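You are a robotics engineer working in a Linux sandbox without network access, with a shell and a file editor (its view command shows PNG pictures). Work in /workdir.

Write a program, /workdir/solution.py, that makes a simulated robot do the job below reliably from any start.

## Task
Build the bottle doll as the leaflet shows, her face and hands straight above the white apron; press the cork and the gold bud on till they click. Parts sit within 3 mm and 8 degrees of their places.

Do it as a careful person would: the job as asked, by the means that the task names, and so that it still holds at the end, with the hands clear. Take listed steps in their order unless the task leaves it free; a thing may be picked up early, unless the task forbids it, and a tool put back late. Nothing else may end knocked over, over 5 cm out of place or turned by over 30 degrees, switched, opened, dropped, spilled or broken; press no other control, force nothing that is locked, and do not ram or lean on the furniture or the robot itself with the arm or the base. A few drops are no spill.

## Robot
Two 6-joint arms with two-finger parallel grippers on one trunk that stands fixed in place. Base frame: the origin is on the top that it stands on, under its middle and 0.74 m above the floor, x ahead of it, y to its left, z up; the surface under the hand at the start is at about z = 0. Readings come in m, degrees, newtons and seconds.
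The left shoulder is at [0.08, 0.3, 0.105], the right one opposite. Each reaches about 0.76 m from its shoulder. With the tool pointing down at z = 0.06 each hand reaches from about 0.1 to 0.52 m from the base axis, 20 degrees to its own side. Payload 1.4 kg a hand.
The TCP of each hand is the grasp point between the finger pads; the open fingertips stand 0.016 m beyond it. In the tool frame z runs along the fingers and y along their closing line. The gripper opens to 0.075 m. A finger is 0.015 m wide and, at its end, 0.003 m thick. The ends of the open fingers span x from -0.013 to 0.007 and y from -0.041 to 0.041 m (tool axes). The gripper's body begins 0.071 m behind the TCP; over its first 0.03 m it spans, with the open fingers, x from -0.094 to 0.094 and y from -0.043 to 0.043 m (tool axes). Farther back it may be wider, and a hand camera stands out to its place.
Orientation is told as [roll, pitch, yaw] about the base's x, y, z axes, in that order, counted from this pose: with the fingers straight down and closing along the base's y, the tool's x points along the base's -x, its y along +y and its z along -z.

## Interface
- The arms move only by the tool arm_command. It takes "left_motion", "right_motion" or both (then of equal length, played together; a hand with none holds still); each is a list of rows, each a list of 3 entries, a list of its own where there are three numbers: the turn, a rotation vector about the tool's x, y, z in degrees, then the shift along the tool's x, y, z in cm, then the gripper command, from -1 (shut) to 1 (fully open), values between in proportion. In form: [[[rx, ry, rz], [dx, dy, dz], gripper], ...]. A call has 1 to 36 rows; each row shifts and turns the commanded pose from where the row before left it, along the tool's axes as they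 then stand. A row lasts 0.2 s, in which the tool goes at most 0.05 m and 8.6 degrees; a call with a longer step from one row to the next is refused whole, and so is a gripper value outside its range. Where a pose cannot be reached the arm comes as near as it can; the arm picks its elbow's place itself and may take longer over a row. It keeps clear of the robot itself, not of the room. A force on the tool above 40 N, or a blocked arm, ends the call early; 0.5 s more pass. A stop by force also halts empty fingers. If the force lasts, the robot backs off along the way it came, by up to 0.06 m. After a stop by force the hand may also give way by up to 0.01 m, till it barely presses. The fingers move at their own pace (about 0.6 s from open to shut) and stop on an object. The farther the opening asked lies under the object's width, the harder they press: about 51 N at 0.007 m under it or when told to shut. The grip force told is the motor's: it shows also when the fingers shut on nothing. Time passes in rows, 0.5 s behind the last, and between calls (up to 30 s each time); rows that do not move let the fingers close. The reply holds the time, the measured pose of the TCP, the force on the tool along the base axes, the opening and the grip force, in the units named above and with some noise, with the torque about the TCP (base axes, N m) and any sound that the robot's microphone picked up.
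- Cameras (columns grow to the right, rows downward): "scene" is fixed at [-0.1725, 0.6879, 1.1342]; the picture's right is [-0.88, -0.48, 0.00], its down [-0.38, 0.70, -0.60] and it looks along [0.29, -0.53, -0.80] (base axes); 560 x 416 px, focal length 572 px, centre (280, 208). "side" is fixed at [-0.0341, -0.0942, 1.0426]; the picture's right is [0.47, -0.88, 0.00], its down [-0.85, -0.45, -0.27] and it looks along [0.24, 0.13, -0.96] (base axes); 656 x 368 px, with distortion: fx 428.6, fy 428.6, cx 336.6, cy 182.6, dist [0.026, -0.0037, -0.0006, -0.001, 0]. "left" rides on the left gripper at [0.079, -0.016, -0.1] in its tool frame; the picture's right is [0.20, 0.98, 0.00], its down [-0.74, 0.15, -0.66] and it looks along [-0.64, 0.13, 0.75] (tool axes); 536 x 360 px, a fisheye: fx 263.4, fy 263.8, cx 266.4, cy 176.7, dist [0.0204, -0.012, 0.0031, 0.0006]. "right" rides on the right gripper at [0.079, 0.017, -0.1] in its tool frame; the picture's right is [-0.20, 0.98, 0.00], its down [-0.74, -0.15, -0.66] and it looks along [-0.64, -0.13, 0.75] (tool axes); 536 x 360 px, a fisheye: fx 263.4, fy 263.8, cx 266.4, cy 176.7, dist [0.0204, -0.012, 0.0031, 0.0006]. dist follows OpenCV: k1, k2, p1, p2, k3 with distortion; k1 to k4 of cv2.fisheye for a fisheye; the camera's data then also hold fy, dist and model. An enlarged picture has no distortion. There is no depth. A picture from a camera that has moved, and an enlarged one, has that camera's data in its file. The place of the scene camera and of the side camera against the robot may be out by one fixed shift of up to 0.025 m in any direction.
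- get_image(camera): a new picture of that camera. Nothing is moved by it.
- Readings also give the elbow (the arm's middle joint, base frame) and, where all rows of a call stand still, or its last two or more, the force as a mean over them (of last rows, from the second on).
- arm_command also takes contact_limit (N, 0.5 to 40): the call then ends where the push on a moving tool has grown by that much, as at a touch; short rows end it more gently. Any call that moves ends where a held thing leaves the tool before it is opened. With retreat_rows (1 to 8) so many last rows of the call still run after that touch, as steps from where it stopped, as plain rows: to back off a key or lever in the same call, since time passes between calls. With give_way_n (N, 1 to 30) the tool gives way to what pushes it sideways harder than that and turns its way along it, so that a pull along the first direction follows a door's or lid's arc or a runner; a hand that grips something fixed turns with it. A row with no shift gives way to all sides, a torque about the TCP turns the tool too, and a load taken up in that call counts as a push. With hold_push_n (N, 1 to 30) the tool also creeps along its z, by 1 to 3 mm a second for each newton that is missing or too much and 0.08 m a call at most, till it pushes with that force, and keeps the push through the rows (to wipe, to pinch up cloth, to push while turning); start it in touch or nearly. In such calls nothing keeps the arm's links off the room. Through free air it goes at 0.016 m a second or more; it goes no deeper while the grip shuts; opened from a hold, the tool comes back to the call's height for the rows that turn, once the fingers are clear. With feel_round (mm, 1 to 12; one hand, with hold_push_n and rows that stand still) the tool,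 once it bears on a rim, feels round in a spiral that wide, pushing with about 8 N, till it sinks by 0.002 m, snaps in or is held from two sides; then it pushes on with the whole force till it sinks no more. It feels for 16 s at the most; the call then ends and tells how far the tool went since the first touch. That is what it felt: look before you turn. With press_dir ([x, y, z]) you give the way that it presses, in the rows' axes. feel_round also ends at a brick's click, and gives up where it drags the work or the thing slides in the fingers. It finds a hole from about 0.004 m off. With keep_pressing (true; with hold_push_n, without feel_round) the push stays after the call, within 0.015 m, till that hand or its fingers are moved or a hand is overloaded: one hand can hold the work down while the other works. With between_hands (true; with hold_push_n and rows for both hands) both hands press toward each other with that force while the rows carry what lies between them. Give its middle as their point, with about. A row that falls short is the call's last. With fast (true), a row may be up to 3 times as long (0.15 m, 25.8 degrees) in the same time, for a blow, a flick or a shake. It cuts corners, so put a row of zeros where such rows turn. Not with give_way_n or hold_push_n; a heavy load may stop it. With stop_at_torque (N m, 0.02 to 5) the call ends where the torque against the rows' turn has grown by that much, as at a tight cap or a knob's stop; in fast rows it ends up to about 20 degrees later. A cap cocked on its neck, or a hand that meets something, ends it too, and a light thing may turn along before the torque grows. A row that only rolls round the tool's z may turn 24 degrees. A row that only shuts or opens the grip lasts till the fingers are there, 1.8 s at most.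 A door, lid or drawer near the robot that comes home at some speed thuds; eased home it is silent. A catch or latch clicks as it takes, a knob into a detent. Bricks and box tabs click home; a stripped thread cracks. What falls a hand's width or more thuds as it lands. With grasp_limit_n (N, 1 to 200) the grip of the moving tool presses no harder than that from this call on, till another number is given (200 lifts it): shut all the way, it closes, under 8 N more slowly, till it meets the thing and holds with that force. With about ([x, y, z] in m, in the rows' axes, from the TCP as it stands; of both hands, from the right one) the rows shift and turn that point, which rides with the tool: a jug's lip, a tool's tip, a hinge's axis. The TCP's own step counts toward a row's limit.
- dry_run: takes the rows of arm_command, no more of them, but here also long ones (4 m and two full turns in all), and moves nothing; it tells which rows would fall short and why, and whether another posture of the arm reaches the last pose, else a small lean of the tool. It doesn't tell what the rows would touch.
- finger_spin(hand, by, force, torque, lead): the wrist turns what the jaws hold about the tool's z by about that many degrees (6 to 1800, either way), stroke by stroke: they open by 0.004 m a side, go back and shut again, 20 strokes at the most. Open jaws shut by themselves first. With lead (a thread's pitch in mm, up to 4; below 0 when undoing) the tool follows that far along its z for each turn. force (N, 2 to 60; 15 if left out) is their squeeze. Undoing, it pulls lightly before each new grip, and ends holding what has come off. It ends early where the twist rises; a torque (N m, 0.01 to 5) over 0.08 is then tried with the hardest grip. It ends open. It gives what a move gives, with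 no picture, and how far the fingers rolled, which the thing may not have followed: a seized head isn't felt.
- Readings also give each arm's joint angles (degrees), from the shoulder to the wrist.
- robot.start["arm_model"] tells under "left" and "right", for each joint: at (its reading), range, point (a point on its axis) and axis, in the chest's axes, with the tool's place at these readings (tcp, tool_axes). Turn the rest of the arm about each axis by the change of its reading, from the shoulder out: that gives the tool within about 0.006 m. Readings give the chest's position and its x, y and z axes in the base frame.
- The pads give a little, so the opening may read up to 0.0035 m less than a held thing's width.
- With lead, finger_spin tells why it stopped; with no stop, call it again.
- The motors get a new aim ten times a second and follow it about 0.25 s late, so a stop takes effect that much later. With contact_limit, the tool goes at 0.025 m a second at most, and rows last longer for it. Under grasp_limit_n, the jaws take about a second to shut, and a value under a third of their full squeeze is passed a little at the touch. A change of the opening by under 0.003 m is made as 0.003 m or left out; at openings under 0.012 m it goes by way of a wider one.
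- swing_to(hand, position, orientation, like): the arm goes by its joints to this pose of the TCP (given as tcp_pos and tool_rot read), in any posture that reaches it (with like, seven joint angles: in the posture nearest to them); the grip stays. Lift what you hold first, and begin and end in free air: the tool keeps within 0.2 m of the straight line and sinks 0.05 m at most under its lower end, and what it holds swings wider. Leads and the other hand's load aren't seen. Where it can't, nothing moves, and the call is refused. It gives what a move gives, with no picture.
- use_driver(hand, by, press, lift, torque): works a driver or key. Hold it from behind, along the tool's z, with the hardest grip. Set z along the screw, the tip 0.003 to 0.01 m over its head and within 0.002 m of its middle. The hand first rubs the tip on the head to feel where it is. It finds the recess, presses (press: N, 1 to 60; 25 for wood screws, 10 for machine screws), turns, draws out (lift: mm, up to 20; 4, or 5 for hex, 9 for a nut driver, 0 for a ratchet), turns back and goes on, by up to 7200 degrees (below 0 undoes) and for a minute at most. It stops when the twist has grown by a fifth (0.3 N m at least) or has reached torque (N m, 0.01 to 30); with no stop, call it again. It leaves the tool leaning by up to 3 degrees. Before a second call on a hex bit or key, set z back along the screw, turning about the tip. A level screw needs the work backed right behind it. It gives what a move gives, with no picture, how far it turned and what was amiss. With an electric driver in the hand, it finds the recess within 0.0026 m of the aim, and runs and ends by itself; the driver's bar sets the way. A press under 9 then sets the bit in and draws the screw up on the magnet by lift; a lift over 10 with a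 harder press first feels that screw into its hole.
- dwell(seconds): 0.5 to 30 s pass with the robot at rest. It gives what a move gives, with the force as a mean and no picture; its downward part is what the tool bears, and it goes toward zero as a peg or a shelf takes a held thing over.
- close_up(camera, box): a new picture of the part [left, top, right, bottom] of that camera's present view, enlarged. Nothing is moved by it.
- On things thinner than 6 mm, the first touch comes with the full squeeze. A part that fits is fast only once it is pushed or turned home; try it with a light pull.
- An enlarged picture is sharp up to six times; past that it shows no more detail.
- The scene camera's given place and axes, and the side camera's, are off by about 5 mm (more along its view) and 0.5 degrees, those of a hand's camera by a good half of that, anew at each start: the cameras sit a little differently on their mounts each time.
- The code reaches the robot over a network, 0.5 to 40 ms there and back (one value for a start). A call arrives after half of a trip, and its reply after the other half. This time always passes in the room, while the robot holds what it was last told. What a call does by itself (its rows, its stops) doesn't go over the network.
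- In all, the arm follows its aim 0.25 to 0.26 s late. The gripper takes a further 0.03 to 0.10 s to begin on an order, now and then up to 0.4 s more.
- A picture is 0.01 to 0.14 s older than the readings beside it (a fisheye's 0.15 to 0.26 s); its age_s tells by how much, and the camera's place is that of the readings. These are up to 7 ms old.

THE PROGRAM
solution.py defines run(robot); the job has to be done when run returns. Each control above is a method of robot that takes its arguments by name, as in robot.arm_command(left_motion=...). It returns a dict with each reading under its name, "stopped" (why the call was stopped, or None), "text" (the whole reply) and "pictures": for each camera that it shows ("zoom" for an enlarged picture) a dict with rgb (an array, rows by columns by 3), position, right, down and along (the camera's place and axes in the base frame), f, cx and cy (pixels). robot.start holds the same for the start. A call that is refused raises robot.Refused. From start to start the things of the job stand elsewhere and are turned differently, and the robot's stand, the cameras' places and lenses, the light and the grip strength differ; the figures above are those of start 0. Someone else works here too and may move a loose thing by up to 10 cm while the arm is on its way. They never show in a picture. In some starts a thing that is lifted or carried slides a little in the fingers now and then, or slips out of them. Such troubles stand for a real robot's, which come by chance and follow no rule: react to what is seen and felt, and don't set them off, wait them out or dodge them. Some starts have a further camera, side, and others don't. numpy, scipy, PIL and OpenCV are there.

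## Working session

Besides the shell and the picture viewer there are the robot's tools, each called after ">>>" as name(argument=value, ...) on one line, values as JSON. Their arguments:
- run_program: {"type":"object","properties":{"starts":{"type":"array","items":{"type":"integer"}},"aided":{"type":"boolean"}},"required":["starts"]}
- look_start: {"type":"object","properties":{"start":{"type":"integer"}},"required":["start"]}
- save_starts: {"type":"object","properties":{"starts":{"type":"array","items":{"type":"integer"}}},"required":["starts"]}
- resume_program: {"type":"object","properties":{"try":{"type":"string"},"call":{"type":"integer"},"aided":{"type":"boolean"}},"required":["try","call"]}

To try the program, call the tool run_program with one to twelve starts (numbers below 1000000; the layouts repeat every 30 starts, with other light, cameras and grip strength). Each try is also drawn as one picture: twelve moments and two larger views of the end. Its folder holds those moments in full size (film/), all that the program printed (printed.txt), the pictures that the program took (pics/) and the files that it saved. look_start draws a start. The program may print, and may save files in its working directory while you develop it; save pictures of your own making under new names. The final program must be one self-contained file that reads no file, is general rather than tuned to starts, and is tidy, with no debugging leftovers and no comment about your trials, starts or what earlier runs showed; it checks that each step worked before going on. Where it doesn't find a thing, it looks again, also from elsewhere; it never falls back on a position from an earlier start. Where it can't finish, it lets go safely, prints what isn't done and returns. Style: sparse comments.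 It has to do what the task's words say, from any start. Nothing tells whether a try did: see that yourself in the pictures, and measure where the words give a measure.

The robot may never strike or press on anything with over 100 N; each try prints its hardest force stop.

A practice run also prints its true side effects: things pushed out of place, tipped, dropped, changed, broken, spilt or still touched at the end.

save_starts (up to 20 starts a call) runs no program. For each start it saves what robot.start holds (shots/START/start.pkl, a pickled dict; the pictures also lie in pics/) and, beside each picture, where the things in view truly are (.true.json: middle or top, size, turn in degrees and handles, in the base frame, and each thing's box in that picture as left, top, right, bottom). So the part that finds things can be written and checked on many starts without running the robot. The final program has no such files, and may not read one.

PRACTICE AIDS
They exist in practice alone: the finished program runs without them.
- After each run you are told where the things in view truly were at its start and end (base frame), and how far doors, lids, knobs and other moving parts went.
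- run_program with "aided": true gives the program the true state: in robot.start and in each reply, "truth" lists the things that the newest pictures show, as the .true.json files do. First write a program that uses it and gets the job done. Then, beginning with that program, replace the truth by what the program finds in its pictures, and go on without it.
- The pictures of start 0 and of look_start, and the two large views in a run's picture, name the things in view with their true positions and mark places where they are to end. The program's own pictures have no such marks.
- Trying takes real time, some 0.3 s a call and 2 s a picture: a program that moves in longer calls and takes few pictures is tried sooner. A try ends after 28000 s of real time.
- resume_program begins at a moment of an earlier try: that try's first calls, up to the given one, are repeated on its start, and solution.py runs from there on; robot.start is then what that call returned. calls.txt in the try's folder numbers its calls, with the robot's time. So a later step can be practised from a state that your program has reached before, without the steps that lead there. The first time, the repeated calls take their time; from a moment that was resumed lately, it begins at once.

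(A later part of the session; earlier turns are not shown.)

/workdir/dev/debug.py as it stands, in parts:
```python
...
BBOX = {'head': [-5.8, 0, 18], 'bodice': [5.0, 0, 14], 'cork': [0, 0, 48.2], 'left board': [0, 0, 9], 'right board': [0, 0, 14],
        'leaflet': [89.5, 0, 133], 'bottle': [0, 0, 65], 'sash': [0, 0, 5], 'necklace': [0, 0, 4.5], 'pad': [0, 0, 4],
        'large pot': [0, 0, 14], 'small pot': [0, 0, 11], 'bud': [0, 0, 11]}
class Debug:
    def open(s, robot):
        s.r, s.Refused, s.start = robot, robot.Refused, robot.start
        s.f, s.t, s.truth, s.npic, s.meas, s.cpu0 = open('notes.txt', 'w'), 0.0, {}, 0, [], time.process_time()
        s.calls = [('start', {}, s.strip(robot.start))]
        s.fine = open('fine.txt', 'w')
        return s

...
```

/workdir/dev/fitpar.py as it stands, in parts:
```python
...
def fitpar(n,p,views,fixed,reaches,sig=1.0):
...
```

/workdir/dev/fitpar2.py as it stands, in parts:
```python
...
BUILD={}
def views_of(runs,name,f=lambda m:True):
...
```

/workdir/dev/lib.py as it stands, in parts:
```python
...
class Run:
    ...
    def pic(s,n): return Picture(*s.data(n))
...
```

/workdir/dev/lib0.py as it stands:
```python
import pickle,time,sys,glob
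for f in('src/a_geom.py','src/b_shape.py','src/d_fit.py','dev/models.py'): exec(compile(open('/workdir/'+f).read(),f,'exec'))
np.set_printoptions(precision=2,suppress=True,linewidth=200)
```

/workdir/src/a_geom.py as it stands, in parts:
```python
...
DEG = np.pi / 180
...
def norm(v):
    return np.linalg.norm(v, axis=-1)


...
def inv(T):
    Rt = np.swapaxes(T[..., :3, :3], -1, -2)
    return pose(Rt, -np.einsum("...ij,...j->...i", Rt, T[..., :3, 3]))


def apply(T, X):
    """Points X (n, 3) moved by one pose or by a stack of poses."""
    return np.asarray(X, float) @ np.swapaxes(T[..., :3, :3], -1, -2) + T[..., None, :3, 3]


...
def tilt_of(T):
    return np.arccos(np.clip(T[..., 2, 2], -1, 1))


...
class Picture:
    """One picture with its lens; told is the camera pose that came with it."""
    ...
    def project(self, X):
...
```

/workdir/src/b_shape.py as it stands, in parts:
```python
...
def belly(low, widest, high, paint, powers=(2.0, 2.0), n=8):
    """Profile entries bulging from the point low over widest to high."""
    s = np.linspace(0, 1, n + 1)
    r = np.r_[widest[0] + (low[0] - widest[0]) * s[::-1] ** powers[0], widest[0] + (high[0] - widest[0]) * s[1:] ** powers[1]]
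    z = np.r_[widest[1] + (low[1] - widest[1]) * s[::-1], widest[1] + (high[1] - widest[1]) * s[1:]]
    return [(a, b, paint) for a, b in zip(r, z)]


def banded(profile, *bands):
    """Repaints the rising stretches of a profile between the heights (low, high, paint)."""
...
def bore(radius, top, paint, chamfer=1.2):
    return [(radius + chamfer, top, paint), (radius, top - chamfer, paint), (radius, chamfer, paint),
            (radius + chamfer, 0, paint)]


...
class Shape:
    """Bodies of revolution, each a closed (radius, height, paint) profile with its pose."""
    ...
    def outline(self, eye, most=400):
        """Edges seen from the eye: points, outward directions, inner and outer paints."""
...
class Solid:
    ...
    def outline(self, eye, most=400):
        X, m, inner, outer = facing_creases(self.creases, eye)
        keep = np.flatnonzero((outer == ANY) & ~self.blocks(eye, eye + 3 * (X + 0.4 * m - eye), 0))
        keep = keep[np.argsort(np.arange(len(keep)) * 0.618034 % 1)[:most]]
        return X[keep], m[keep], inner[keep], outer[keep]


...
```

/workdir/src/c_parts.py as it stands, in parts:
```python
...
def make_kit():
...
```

View /tmp/a.png

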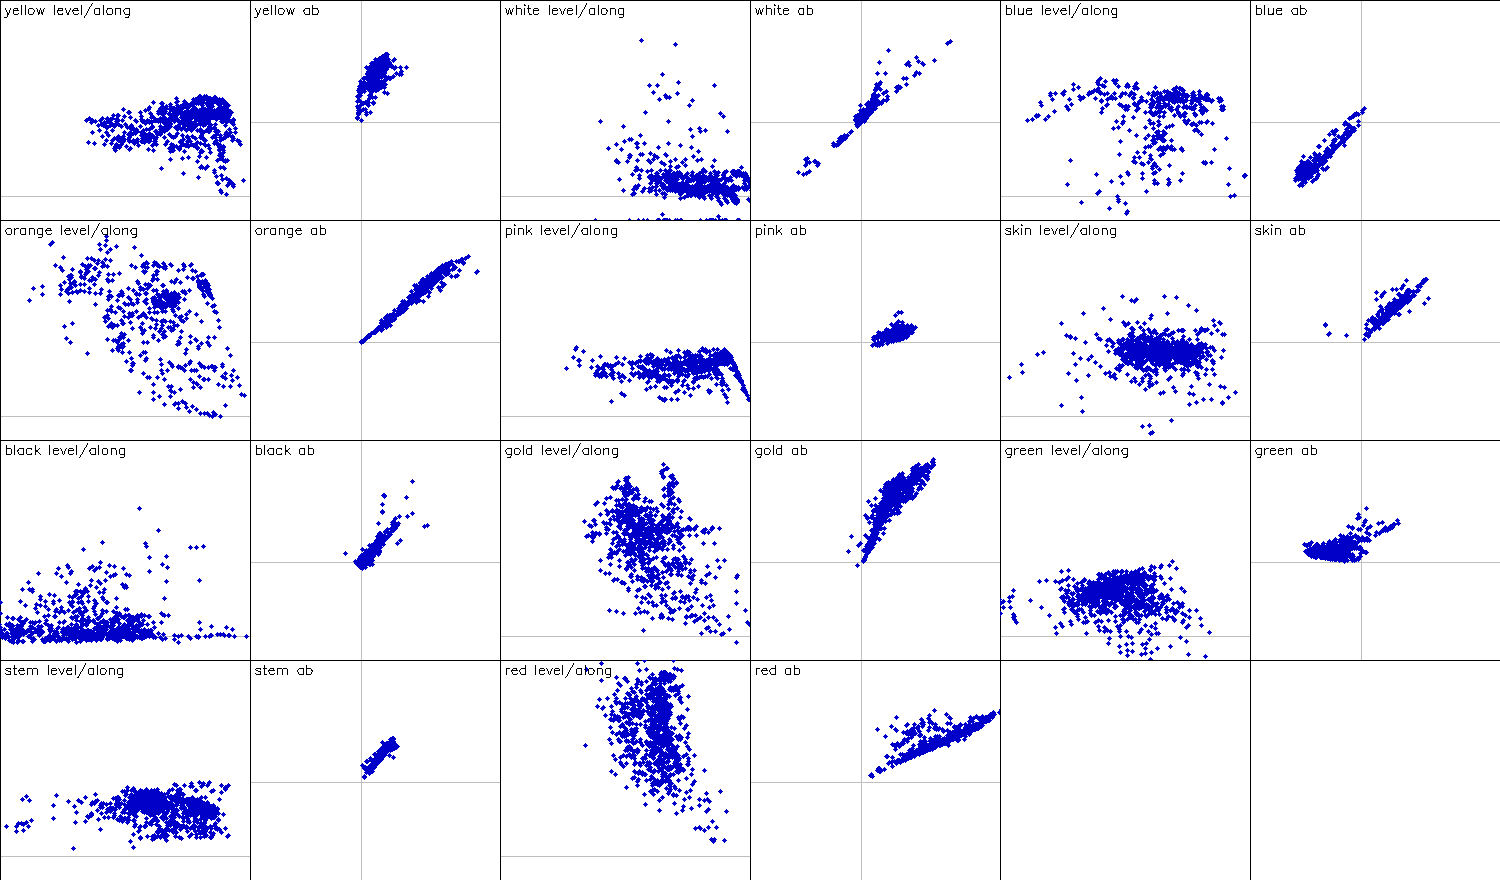

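```bash
cd /workdir && cat > dev/showp.py <<'E'
exec(open('/workdir/dev/lib.py').read())
kit=make_kit();ims=[];size=int(os.environ.get('S',500))
for a in sys.argv[1:]:
    if '_' in a: r=Run('runs/'+a);continue
    n=int(a);pic=r.pic(n);m=[m for m in r.meas if m['pic']==n][0];sh=kit[m['name']].shape
    X,mm,inn,out=sh.outline(inv(m['T'])[:3,3],900);uv=pic.project(apply(m['T'],X))+.5
    c=(uv.min(0)+uv.max(0))/2;h=(uv.max(0)-uv.min(0)).max()*.56;s=size/2/h
    A=np.array([[s,0,size/2-s*(c[0]-.5)-.5],[0,s,size/2-s*(c[1]-.5)-.5]]);im=cv2.warpAffine(pic.rgb[...,::-1],A,(size,size),flags=cv2.INTER_CUBIC)
    im=(255*(im/255.)**.7).astype(np.uint8)
    for u in (uv-c)*s+size/2: cv2.circle(im,(int(u[0]),int(u[1])),1,(0,255,0),-1)
    ims.append(im)
cv2.imwrite('/tmp/a.png',np.hstack(ims))
E
grep -h "see.*pot" runs/013_start29/fine.txt | cut -c1-120 | head -14; python3 dev/showp.py 013_start29 121 163 161
```

```text
[48 92s c26]    see p20 r large pot sc 0.15 n 203 pt 0.70 su -2.0 UNSEEN d 0.0 0.0 
[50 97s c29]    see p21 r small pot sc 0.64 n 247 pt 0.78 su -2.0 d 0.0 0.0 off[-1.4 -1.2  3.2] tilt 0.6/0
[418 625s c103]    see p118 r large pot sc 0.61 n 232 pt 0.71 su -2.0 d 0.0 0.0 off[-0.5 -2.3  2.4] tilt 0.5/0
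[421 630s c103]    see p119 r large pot sc 0.39 n 325 pt 0.62 su 0.9 d 1.3 0.3 off[ 0.3 -2.2  0.1] tilt 0.0/0
[423 633s c104]    see p120 r large pot sc 0.25 n 318 pt 0.49 su 0.8 d 0.9 0.3 off[ 0.2 -2.1  0.1] tilt 0.1/0
[429 640s c104]    see p121 r large pot sc 0.34 n 303 pt 0.44 su -1.0 UNSEEN d 1.1 0.9 off[-0.8 -1.2  0.3] tilt 0.8/1
[430 640s c106]    see p122 r large pot sc 0.34 n 303 pt 0.43 su -2.0 UNSEEN d 0.0 0.0 off[-0.8 -1.2  0.3] tilt 0.8/1
[500 784s c134]    see p151 r large pot sc 0.30 n 304 pt 0.45 su -1.0 UNSEEN d 0.6 0.8 off[ 1.7 -0.  -0.6] tilt 0.4/0
[501 784s c135]    see p152 l large pot sc 0.41 n 73 pt 0.68 su 1.1 d 1.4 3.0 off[ 1.9 -0.7 -0.4] tilt 2.8/0
[502 784s c135]    see p153 r large pot sc 0.28 n 302 pt 0.46 su 1.7 d 0.9 2.7 off[ 1.1 -0.7 -0.4] tilt 0.7/0
[507 790s c136]    see p154 r large pot sc 0.31 n 303 pt 0.44 su -1.0 UNSEEN d 0.4 0.7 off[ 2.  -0.3 -0. ] tilt 0.5/1
[508 790s c136]    see p155 l large pot sc 0.40 n 60 pt 0.64 su 0.7 d 0.3 0.0 off[ 1.2 -0.3 -0.1] tilt 0.5/1
[509 790s c137]    see p156 r large pot sc 0.30 n 303 pt 0.47 su 0.7 d 0.3 0.6 off[ 1.4 -0.5 -0.1] tilt 0.3/1
[533 818s c138]    see p158 l large pot sc 0.39 n 319 pt 0.61 su 1.3 d 2.1 0.6 off[ 1.7 -0.2 -0.4] tilt 0.2/0
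```

View /tmp/a.png

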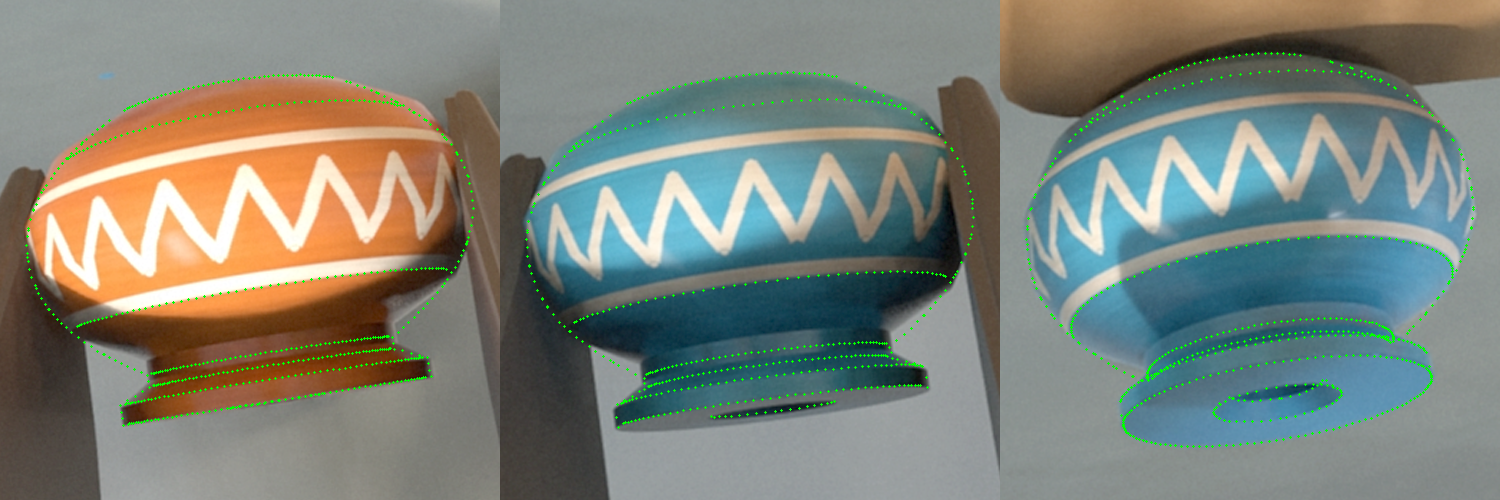

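```bash
cd /workdir && cat dev/fitpar2.py
```

```text
exec(open('/workdir/dev/lib.py').read())
_s=open('/workdir/dev/fitpar.py').read();exec(_s[_s.index('from scipy.spatial import cK'):_s.index('def store')])
BUILD={}
def views_of(runs,name,f=lambda m:True):
    out=[]
    for d in runs:
        r=Run(d)
        for m in r.meas:
            if m['name']==name and m['score']>.2 and f(m):
                data=r.data(m['pic'])[0];data['rgb']=np.clip(data['rgb']*m['gain'],0,255).astype(np.uint8);out.append((data,m['T'],m['T'],m))
    return out
```

```bash
cd /workdir && sed -n '/from scipy.spatial import cK/,/def store/p' dev/fitpar.py
```

```text
from scipy.spatial import cKDTree
def light(n,p,S0):
    keep=Shape._bake
    def fake(s,high): s.field=S0.field;s.low=S0.low
    Shape._bake=fake
    try: S=BUILD[n](p)
    finally: Shape._bake=keep
    S.blocks=lambda eye,X,slack=0: np.zeros(len(X),bool)
    return S
def fitpar(n,p,views,fixed,reaches,sig=1.0):
    free=[k for k in p if k not in fixed];pics=[Picture(v[0],'h') for v in views];Ts=[v[1] for v in views];P=len(free);V=len(views)
    for reach in reaches:
        S=BUILD[n](p);e=0.1;SK=[light(n,{**p,k:p[k]+e},S) for k in free];D=[]
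        for pic,T in zip(pics,Ts):
            eye=inv(T)[:3,3];X,m,a,b=S.outline(eye,1200);seen=in_view(pic,apply(T,X),());X,m,a,b=X[seen],m[seen],a[seen],b[seen]
            off,w,px=edge_candidates(pic,apply(T,X),m@T[:3,:3].T,a,b,reach)
            key=lambda X,m,a,b:np.c_[X,m*2,a*9,b*9];Jp=[]
            for Sk in SK:
                o=Sk.outline(eye,10**6);d,i=cKDTree(key(*o)).query(key(X,m,a,b))
                Jp.append(np.clip(np.where(d<0.8,np.sum((o[0][i]-X)*unit(m+o[1][i]),1)/e,0),-2,2))
            D.append((np.c_[m,np.cross(X,m)],np.array(Jp).T,off,w,px))
        d=np.zeros(P+6*V)
        for width in reach*np.array([.7,.5,.4,.3,.25,.2,.15]):
            H=np.diag([1/sig**2*10]*P+([0.05]*3+[300]*3)*V);g=np.zeros(P+6*V);sc=[]
            for v,(Jt,Jp,off,w,px) in enumerate(D):
                idx=np.r_[:P,P+6*v:P+6*v+6];J=np.c_[Jp,Jt];s=np.maximum(width,0.06+0.5*px)
                mt=w*np.exp(-.5*((off-(J@d[idx])[:,None])/s[:,None])**2);bi=mt.argmax(1);r=np.arange(len(J));mt=mt[r,bi];ww=mt/(mt+.15)/s**2*0.3
                H[np.ix_(idx,idx)]+=(J.T*ww)@J;g[idx]+=(J.T*ww)@off[r,bi];sc.append(mt.mean())
            d=np.linalg.solve(H,g)
        for k,x in zip(free,d): p[k]=round(float(p[k]+np.clip(x,-1,1)),3)
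        Ts=[T@twist(d[P+6*v:P+6*v+6]) for v,T in enumerate(Ts)]
    print(n,np.array(sc),{k:round(v,2) for k,v in p.items()},'dist ratio',np.array([norm(T[:3,3])/norm(v[2][:3,3]) for T,v in zip(Ts,views)]))
    return [(v[0],T,v[2],v[3]) for v,T in zip(views,Ts)]
def show(n,p,views,pick,crop=330,s=1.25,cols=4):
    S=BUILD[n](p);ims=[]
    for i in pick:
        pic=Picture(views[i][0],'h');f=refine(S,pic,views[i][1],[.7],prior=(views[i][1],np.diag([5,5,5,200,200,200])),most=700);ims.append(overlay(pic,f,crop,s))
    return ims
def store(n,p,views):
```

```bash
cd /workdir && cat > /tmp/fp.py <<'E'
exec(open('/workdir/dev/fitpar2.py').read())
n=sys.argv[1];r,h,paint={'large pot':(21,28,'orange'),'small pot':(16,22,'blue')}[n]
def build(p):
    wall=belly((p['r0'],0),(p['R'],p['zw']),(p['rn'],p['zn']),paint,(p['p1'],p['p2']))
    wall+=[(p['rn'],p['zn2'],paint),(p['rl'],p['zl'],paint),(p['rl'],h,paint)]
    wall=banded(wall,(p['b1'],p['b2'],'white'),(p['b3'],p['b4'],'white'))
    return Shape([wall+bore(p['hole'],h,paint,p['ch'])],0.8)
BUILD[n]=build
p=dict(r0=.56*r,R=r*.99,zw=.43*h,rn=.555*r,zn=.785*h,p1=2.2,p2=2.3,zn2=.87*h,rl=.693*r,zl=.93*h,b1=.25*h,b2=.29*h,b3=.615*h,b4=.665*h,hole=3.4,ch=1.2)
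def good(m):
    t=m['truth'];T=m['camera']@m['T']
    return t is not None and m['count']>150 and norm(apply(T,[BBOX[n]])[0]-1000*np.array(t['centre']))<9 and abs(tilt_of(T)/DEG-t['tilt'])<8
V=views_of([d for d in sorted(glob.glob('runs/0*')) if d>'runs/008' and os.path.exists(d+'/log.pkl')],n,good)
V=fitpar(n,p,V,['hole'],[1.2,1,.8,.8,.6,.6,.5],1.0)
print({k:round(v/(r if k[0] in'rR' else 1 if k in('p1','p2','hole','ch') else h),3) for k,v in p.items()})
S=build(p);ims=[];size=380
for v in [V[i] for i in np.linspace(0,len(V)-1,4).astype(int)]:
    pic=Picture(v[0],'h');T=v[1];uv=pic.project(apply(T,S.outline(inv(T)[:3,3],700)[0]))+.5
    c=(uv.min(0)+uv.max(0))/2;hh=(uv.max(0)-uv.min(0)).max()*.56;s=size/2/hh
    im=cv2.warpAffine(pic.rgb[...,::-1],np.array([[s,0,size/2-s*(c[0]-.5)-.5],[0,s,size/2-s*(c[1]-.5)-.5]]),(size,size),flags=cv2.INTER_CUBIC)
    for u in (uv-c)*s+size/2: cv2.circle(im,(int(u[0]),int(u[1])),0,(0,255,0),-1)
    ims.append(im)
cv2.imwrite(f'/tmp/{n[0]}.png',np.hstack(ims))
E
export OMP_NUM_THREADS=1; python3 /tmp/fp.py "large pot" & python3 /tmp/fp.py "small pot"; wait; python3 -c "
import cv2,numpy as np;cv2.imwrite('/tmp/a.png',np.vstack([cv2.imread('/tmp/l.png'),cv2.imread('/tmp/s.png')]))"
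```

```text
small pot [0.5  0.49 0.52 0.48 0.51 0.48 0.49 0.45 0.3  0.29] {'r0': 9.1, 'R': 16.08, 'zw': 8.94, 'rn': 9.28, 'zn': 17.62, 'p1': 2.38, 'p2': 2.5, 'zn2': 19.17, 'rl': 11.15, 'zl': 20.59, 'b1': 5.41, 'b2': 6.24, 'b3': 13.83, 'b4': 14.54, 'hole': 3.4, 'ch': 1.24} dist ratio [1.01 1.01 1.01 1.01 1.01 1.01 1.01 1.   1.   1.  ]
{'r0': 0.569, 'R': 1.005, 'zw': 0.406, 'rn': 0.58, 'zn': 0.801, 'p1': 2.38, 'p2': 2.498, 'zn2': 0.871, 'rl': 0.697, 'zl': 0.936, 'b1': 0.246, 'b2': 0.284, 'b3': 0.628, 'b4': 0.661, 'hole': 3.4, 'ch': 1.239}
large pot [0.48 0.46 0.47 0.42 0.48 0.49 0.41 0.41 0.32 0.37 0.38 0.39 0.37 0.39 0.39 0.41 0.45] {'r0': 10.75, 'R': 20.12, 'zw': 11.52, 'rn': 11.65, 'zn': 22.41, 'p1': 3.31, 'p2': 3.33, 'zn2': 24.33, 'rl': 14.55, 'zl': 26.25, 'b1': 6.99, 'b2': 7.98, 'b3': 17.74, 'b4': 18.7, 'hole': 3.4, 'ch': 1.22} dist ratio [1.   1.   1.   1.   1.   1.   1.   0.99 1.   0.99 0.99 0.99 0.99 1.   0.99 0.99 0.99]
{'r0': 0.512, 'R': 0.958, 'zw': 0.412, 'rn': 0.555, 'zn': 0.8, 'p1': 3.306, 'p2': 3.334, 'zn2': 0.869, 'rl': 0.693, 'zl': 0.937, 'b1': 0.25, 'b2': 0.285, 'b3': 0.633, 'b4': 0.668, 'hole': 3.4, 'ch': 1.218}
```

View /tmp/a.png

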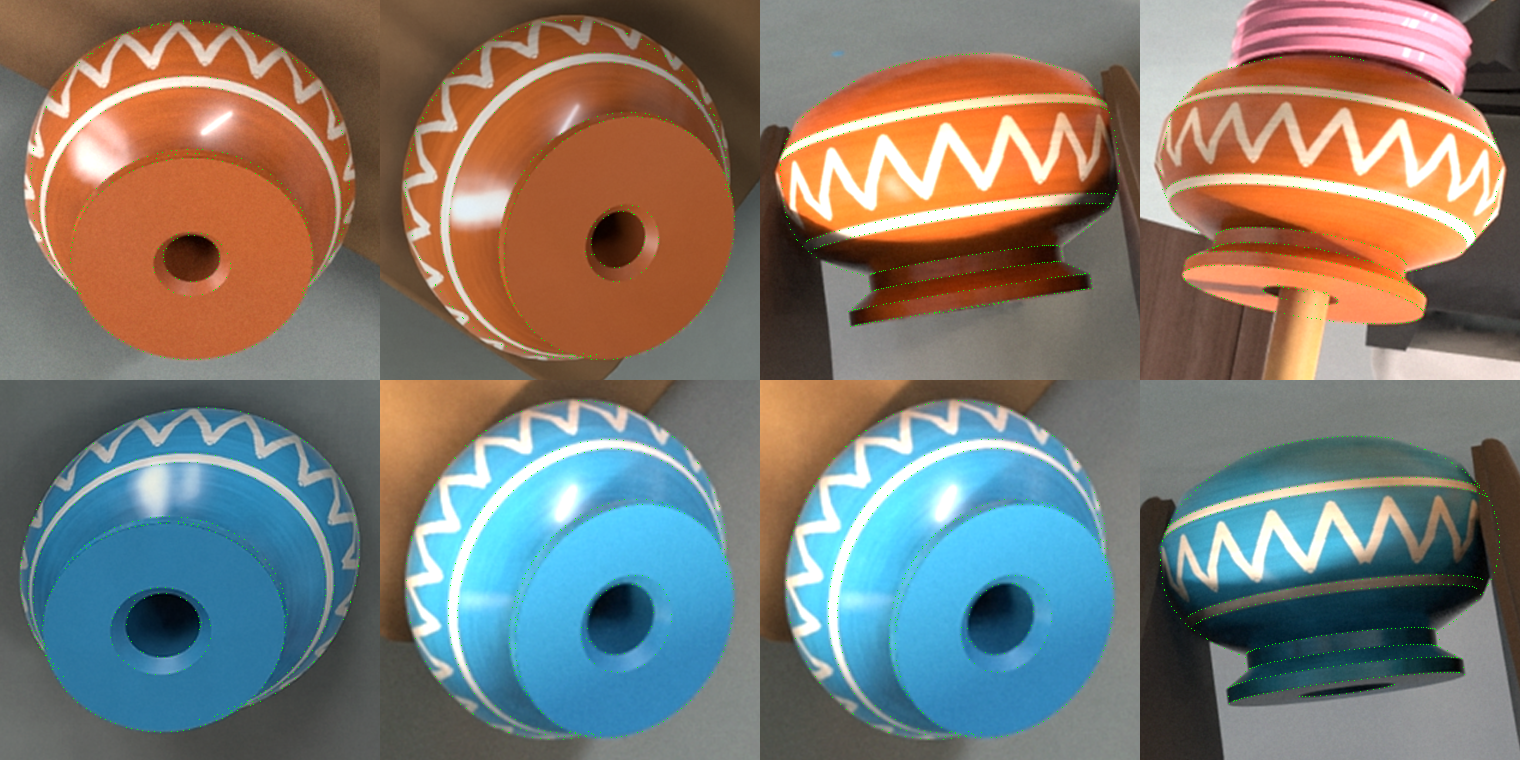

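```bash
cd /workdir && wc -l src/*.py && ls dev runs
```

```text
   227 src/a_geom.py
   261 src/b_shape.py
   145 src/c_parts.py
   138 src/d_fit.py
   151 src/e_belief.py
   219 src/f_scene.py
   182 src/g_arm.py
   236 src/h_plan.py
   235 src/i_find.py
   474 src/j_job.py
  2268 total
dev:
boxfit.py
build.py
campose.py
colours.py
cover.py
debug.py
e1.py
e2.py
e3.py
e4.py
ed.py
errmodel.py
exp.py
fake.py
fitfingers.py
fitfingers2.py
fitpar.py
fitpar2.py
fk.sh
initviews.py
kin0.py
lib.py
lib0.py
log0.py
models.py
n.sh
par.json
show.py
showp.py
trace.py
tsurvey.py
views.pkl
x1.py
x2.py

runs:
003_start0
004_start10
005_start10
005_start12
006_start10
006_start24
006_start8
007_start14
007_start2
007_start27
008_start1
008_start13
008_start16
008_start19
008_start2
008_start20
008_start24
008_start27
008_start3
008_start6
008_start7
008_start8
010_start12
010_start29
011_start14
012_start12
012_start29
013_start12
013_start14
013_start29
```

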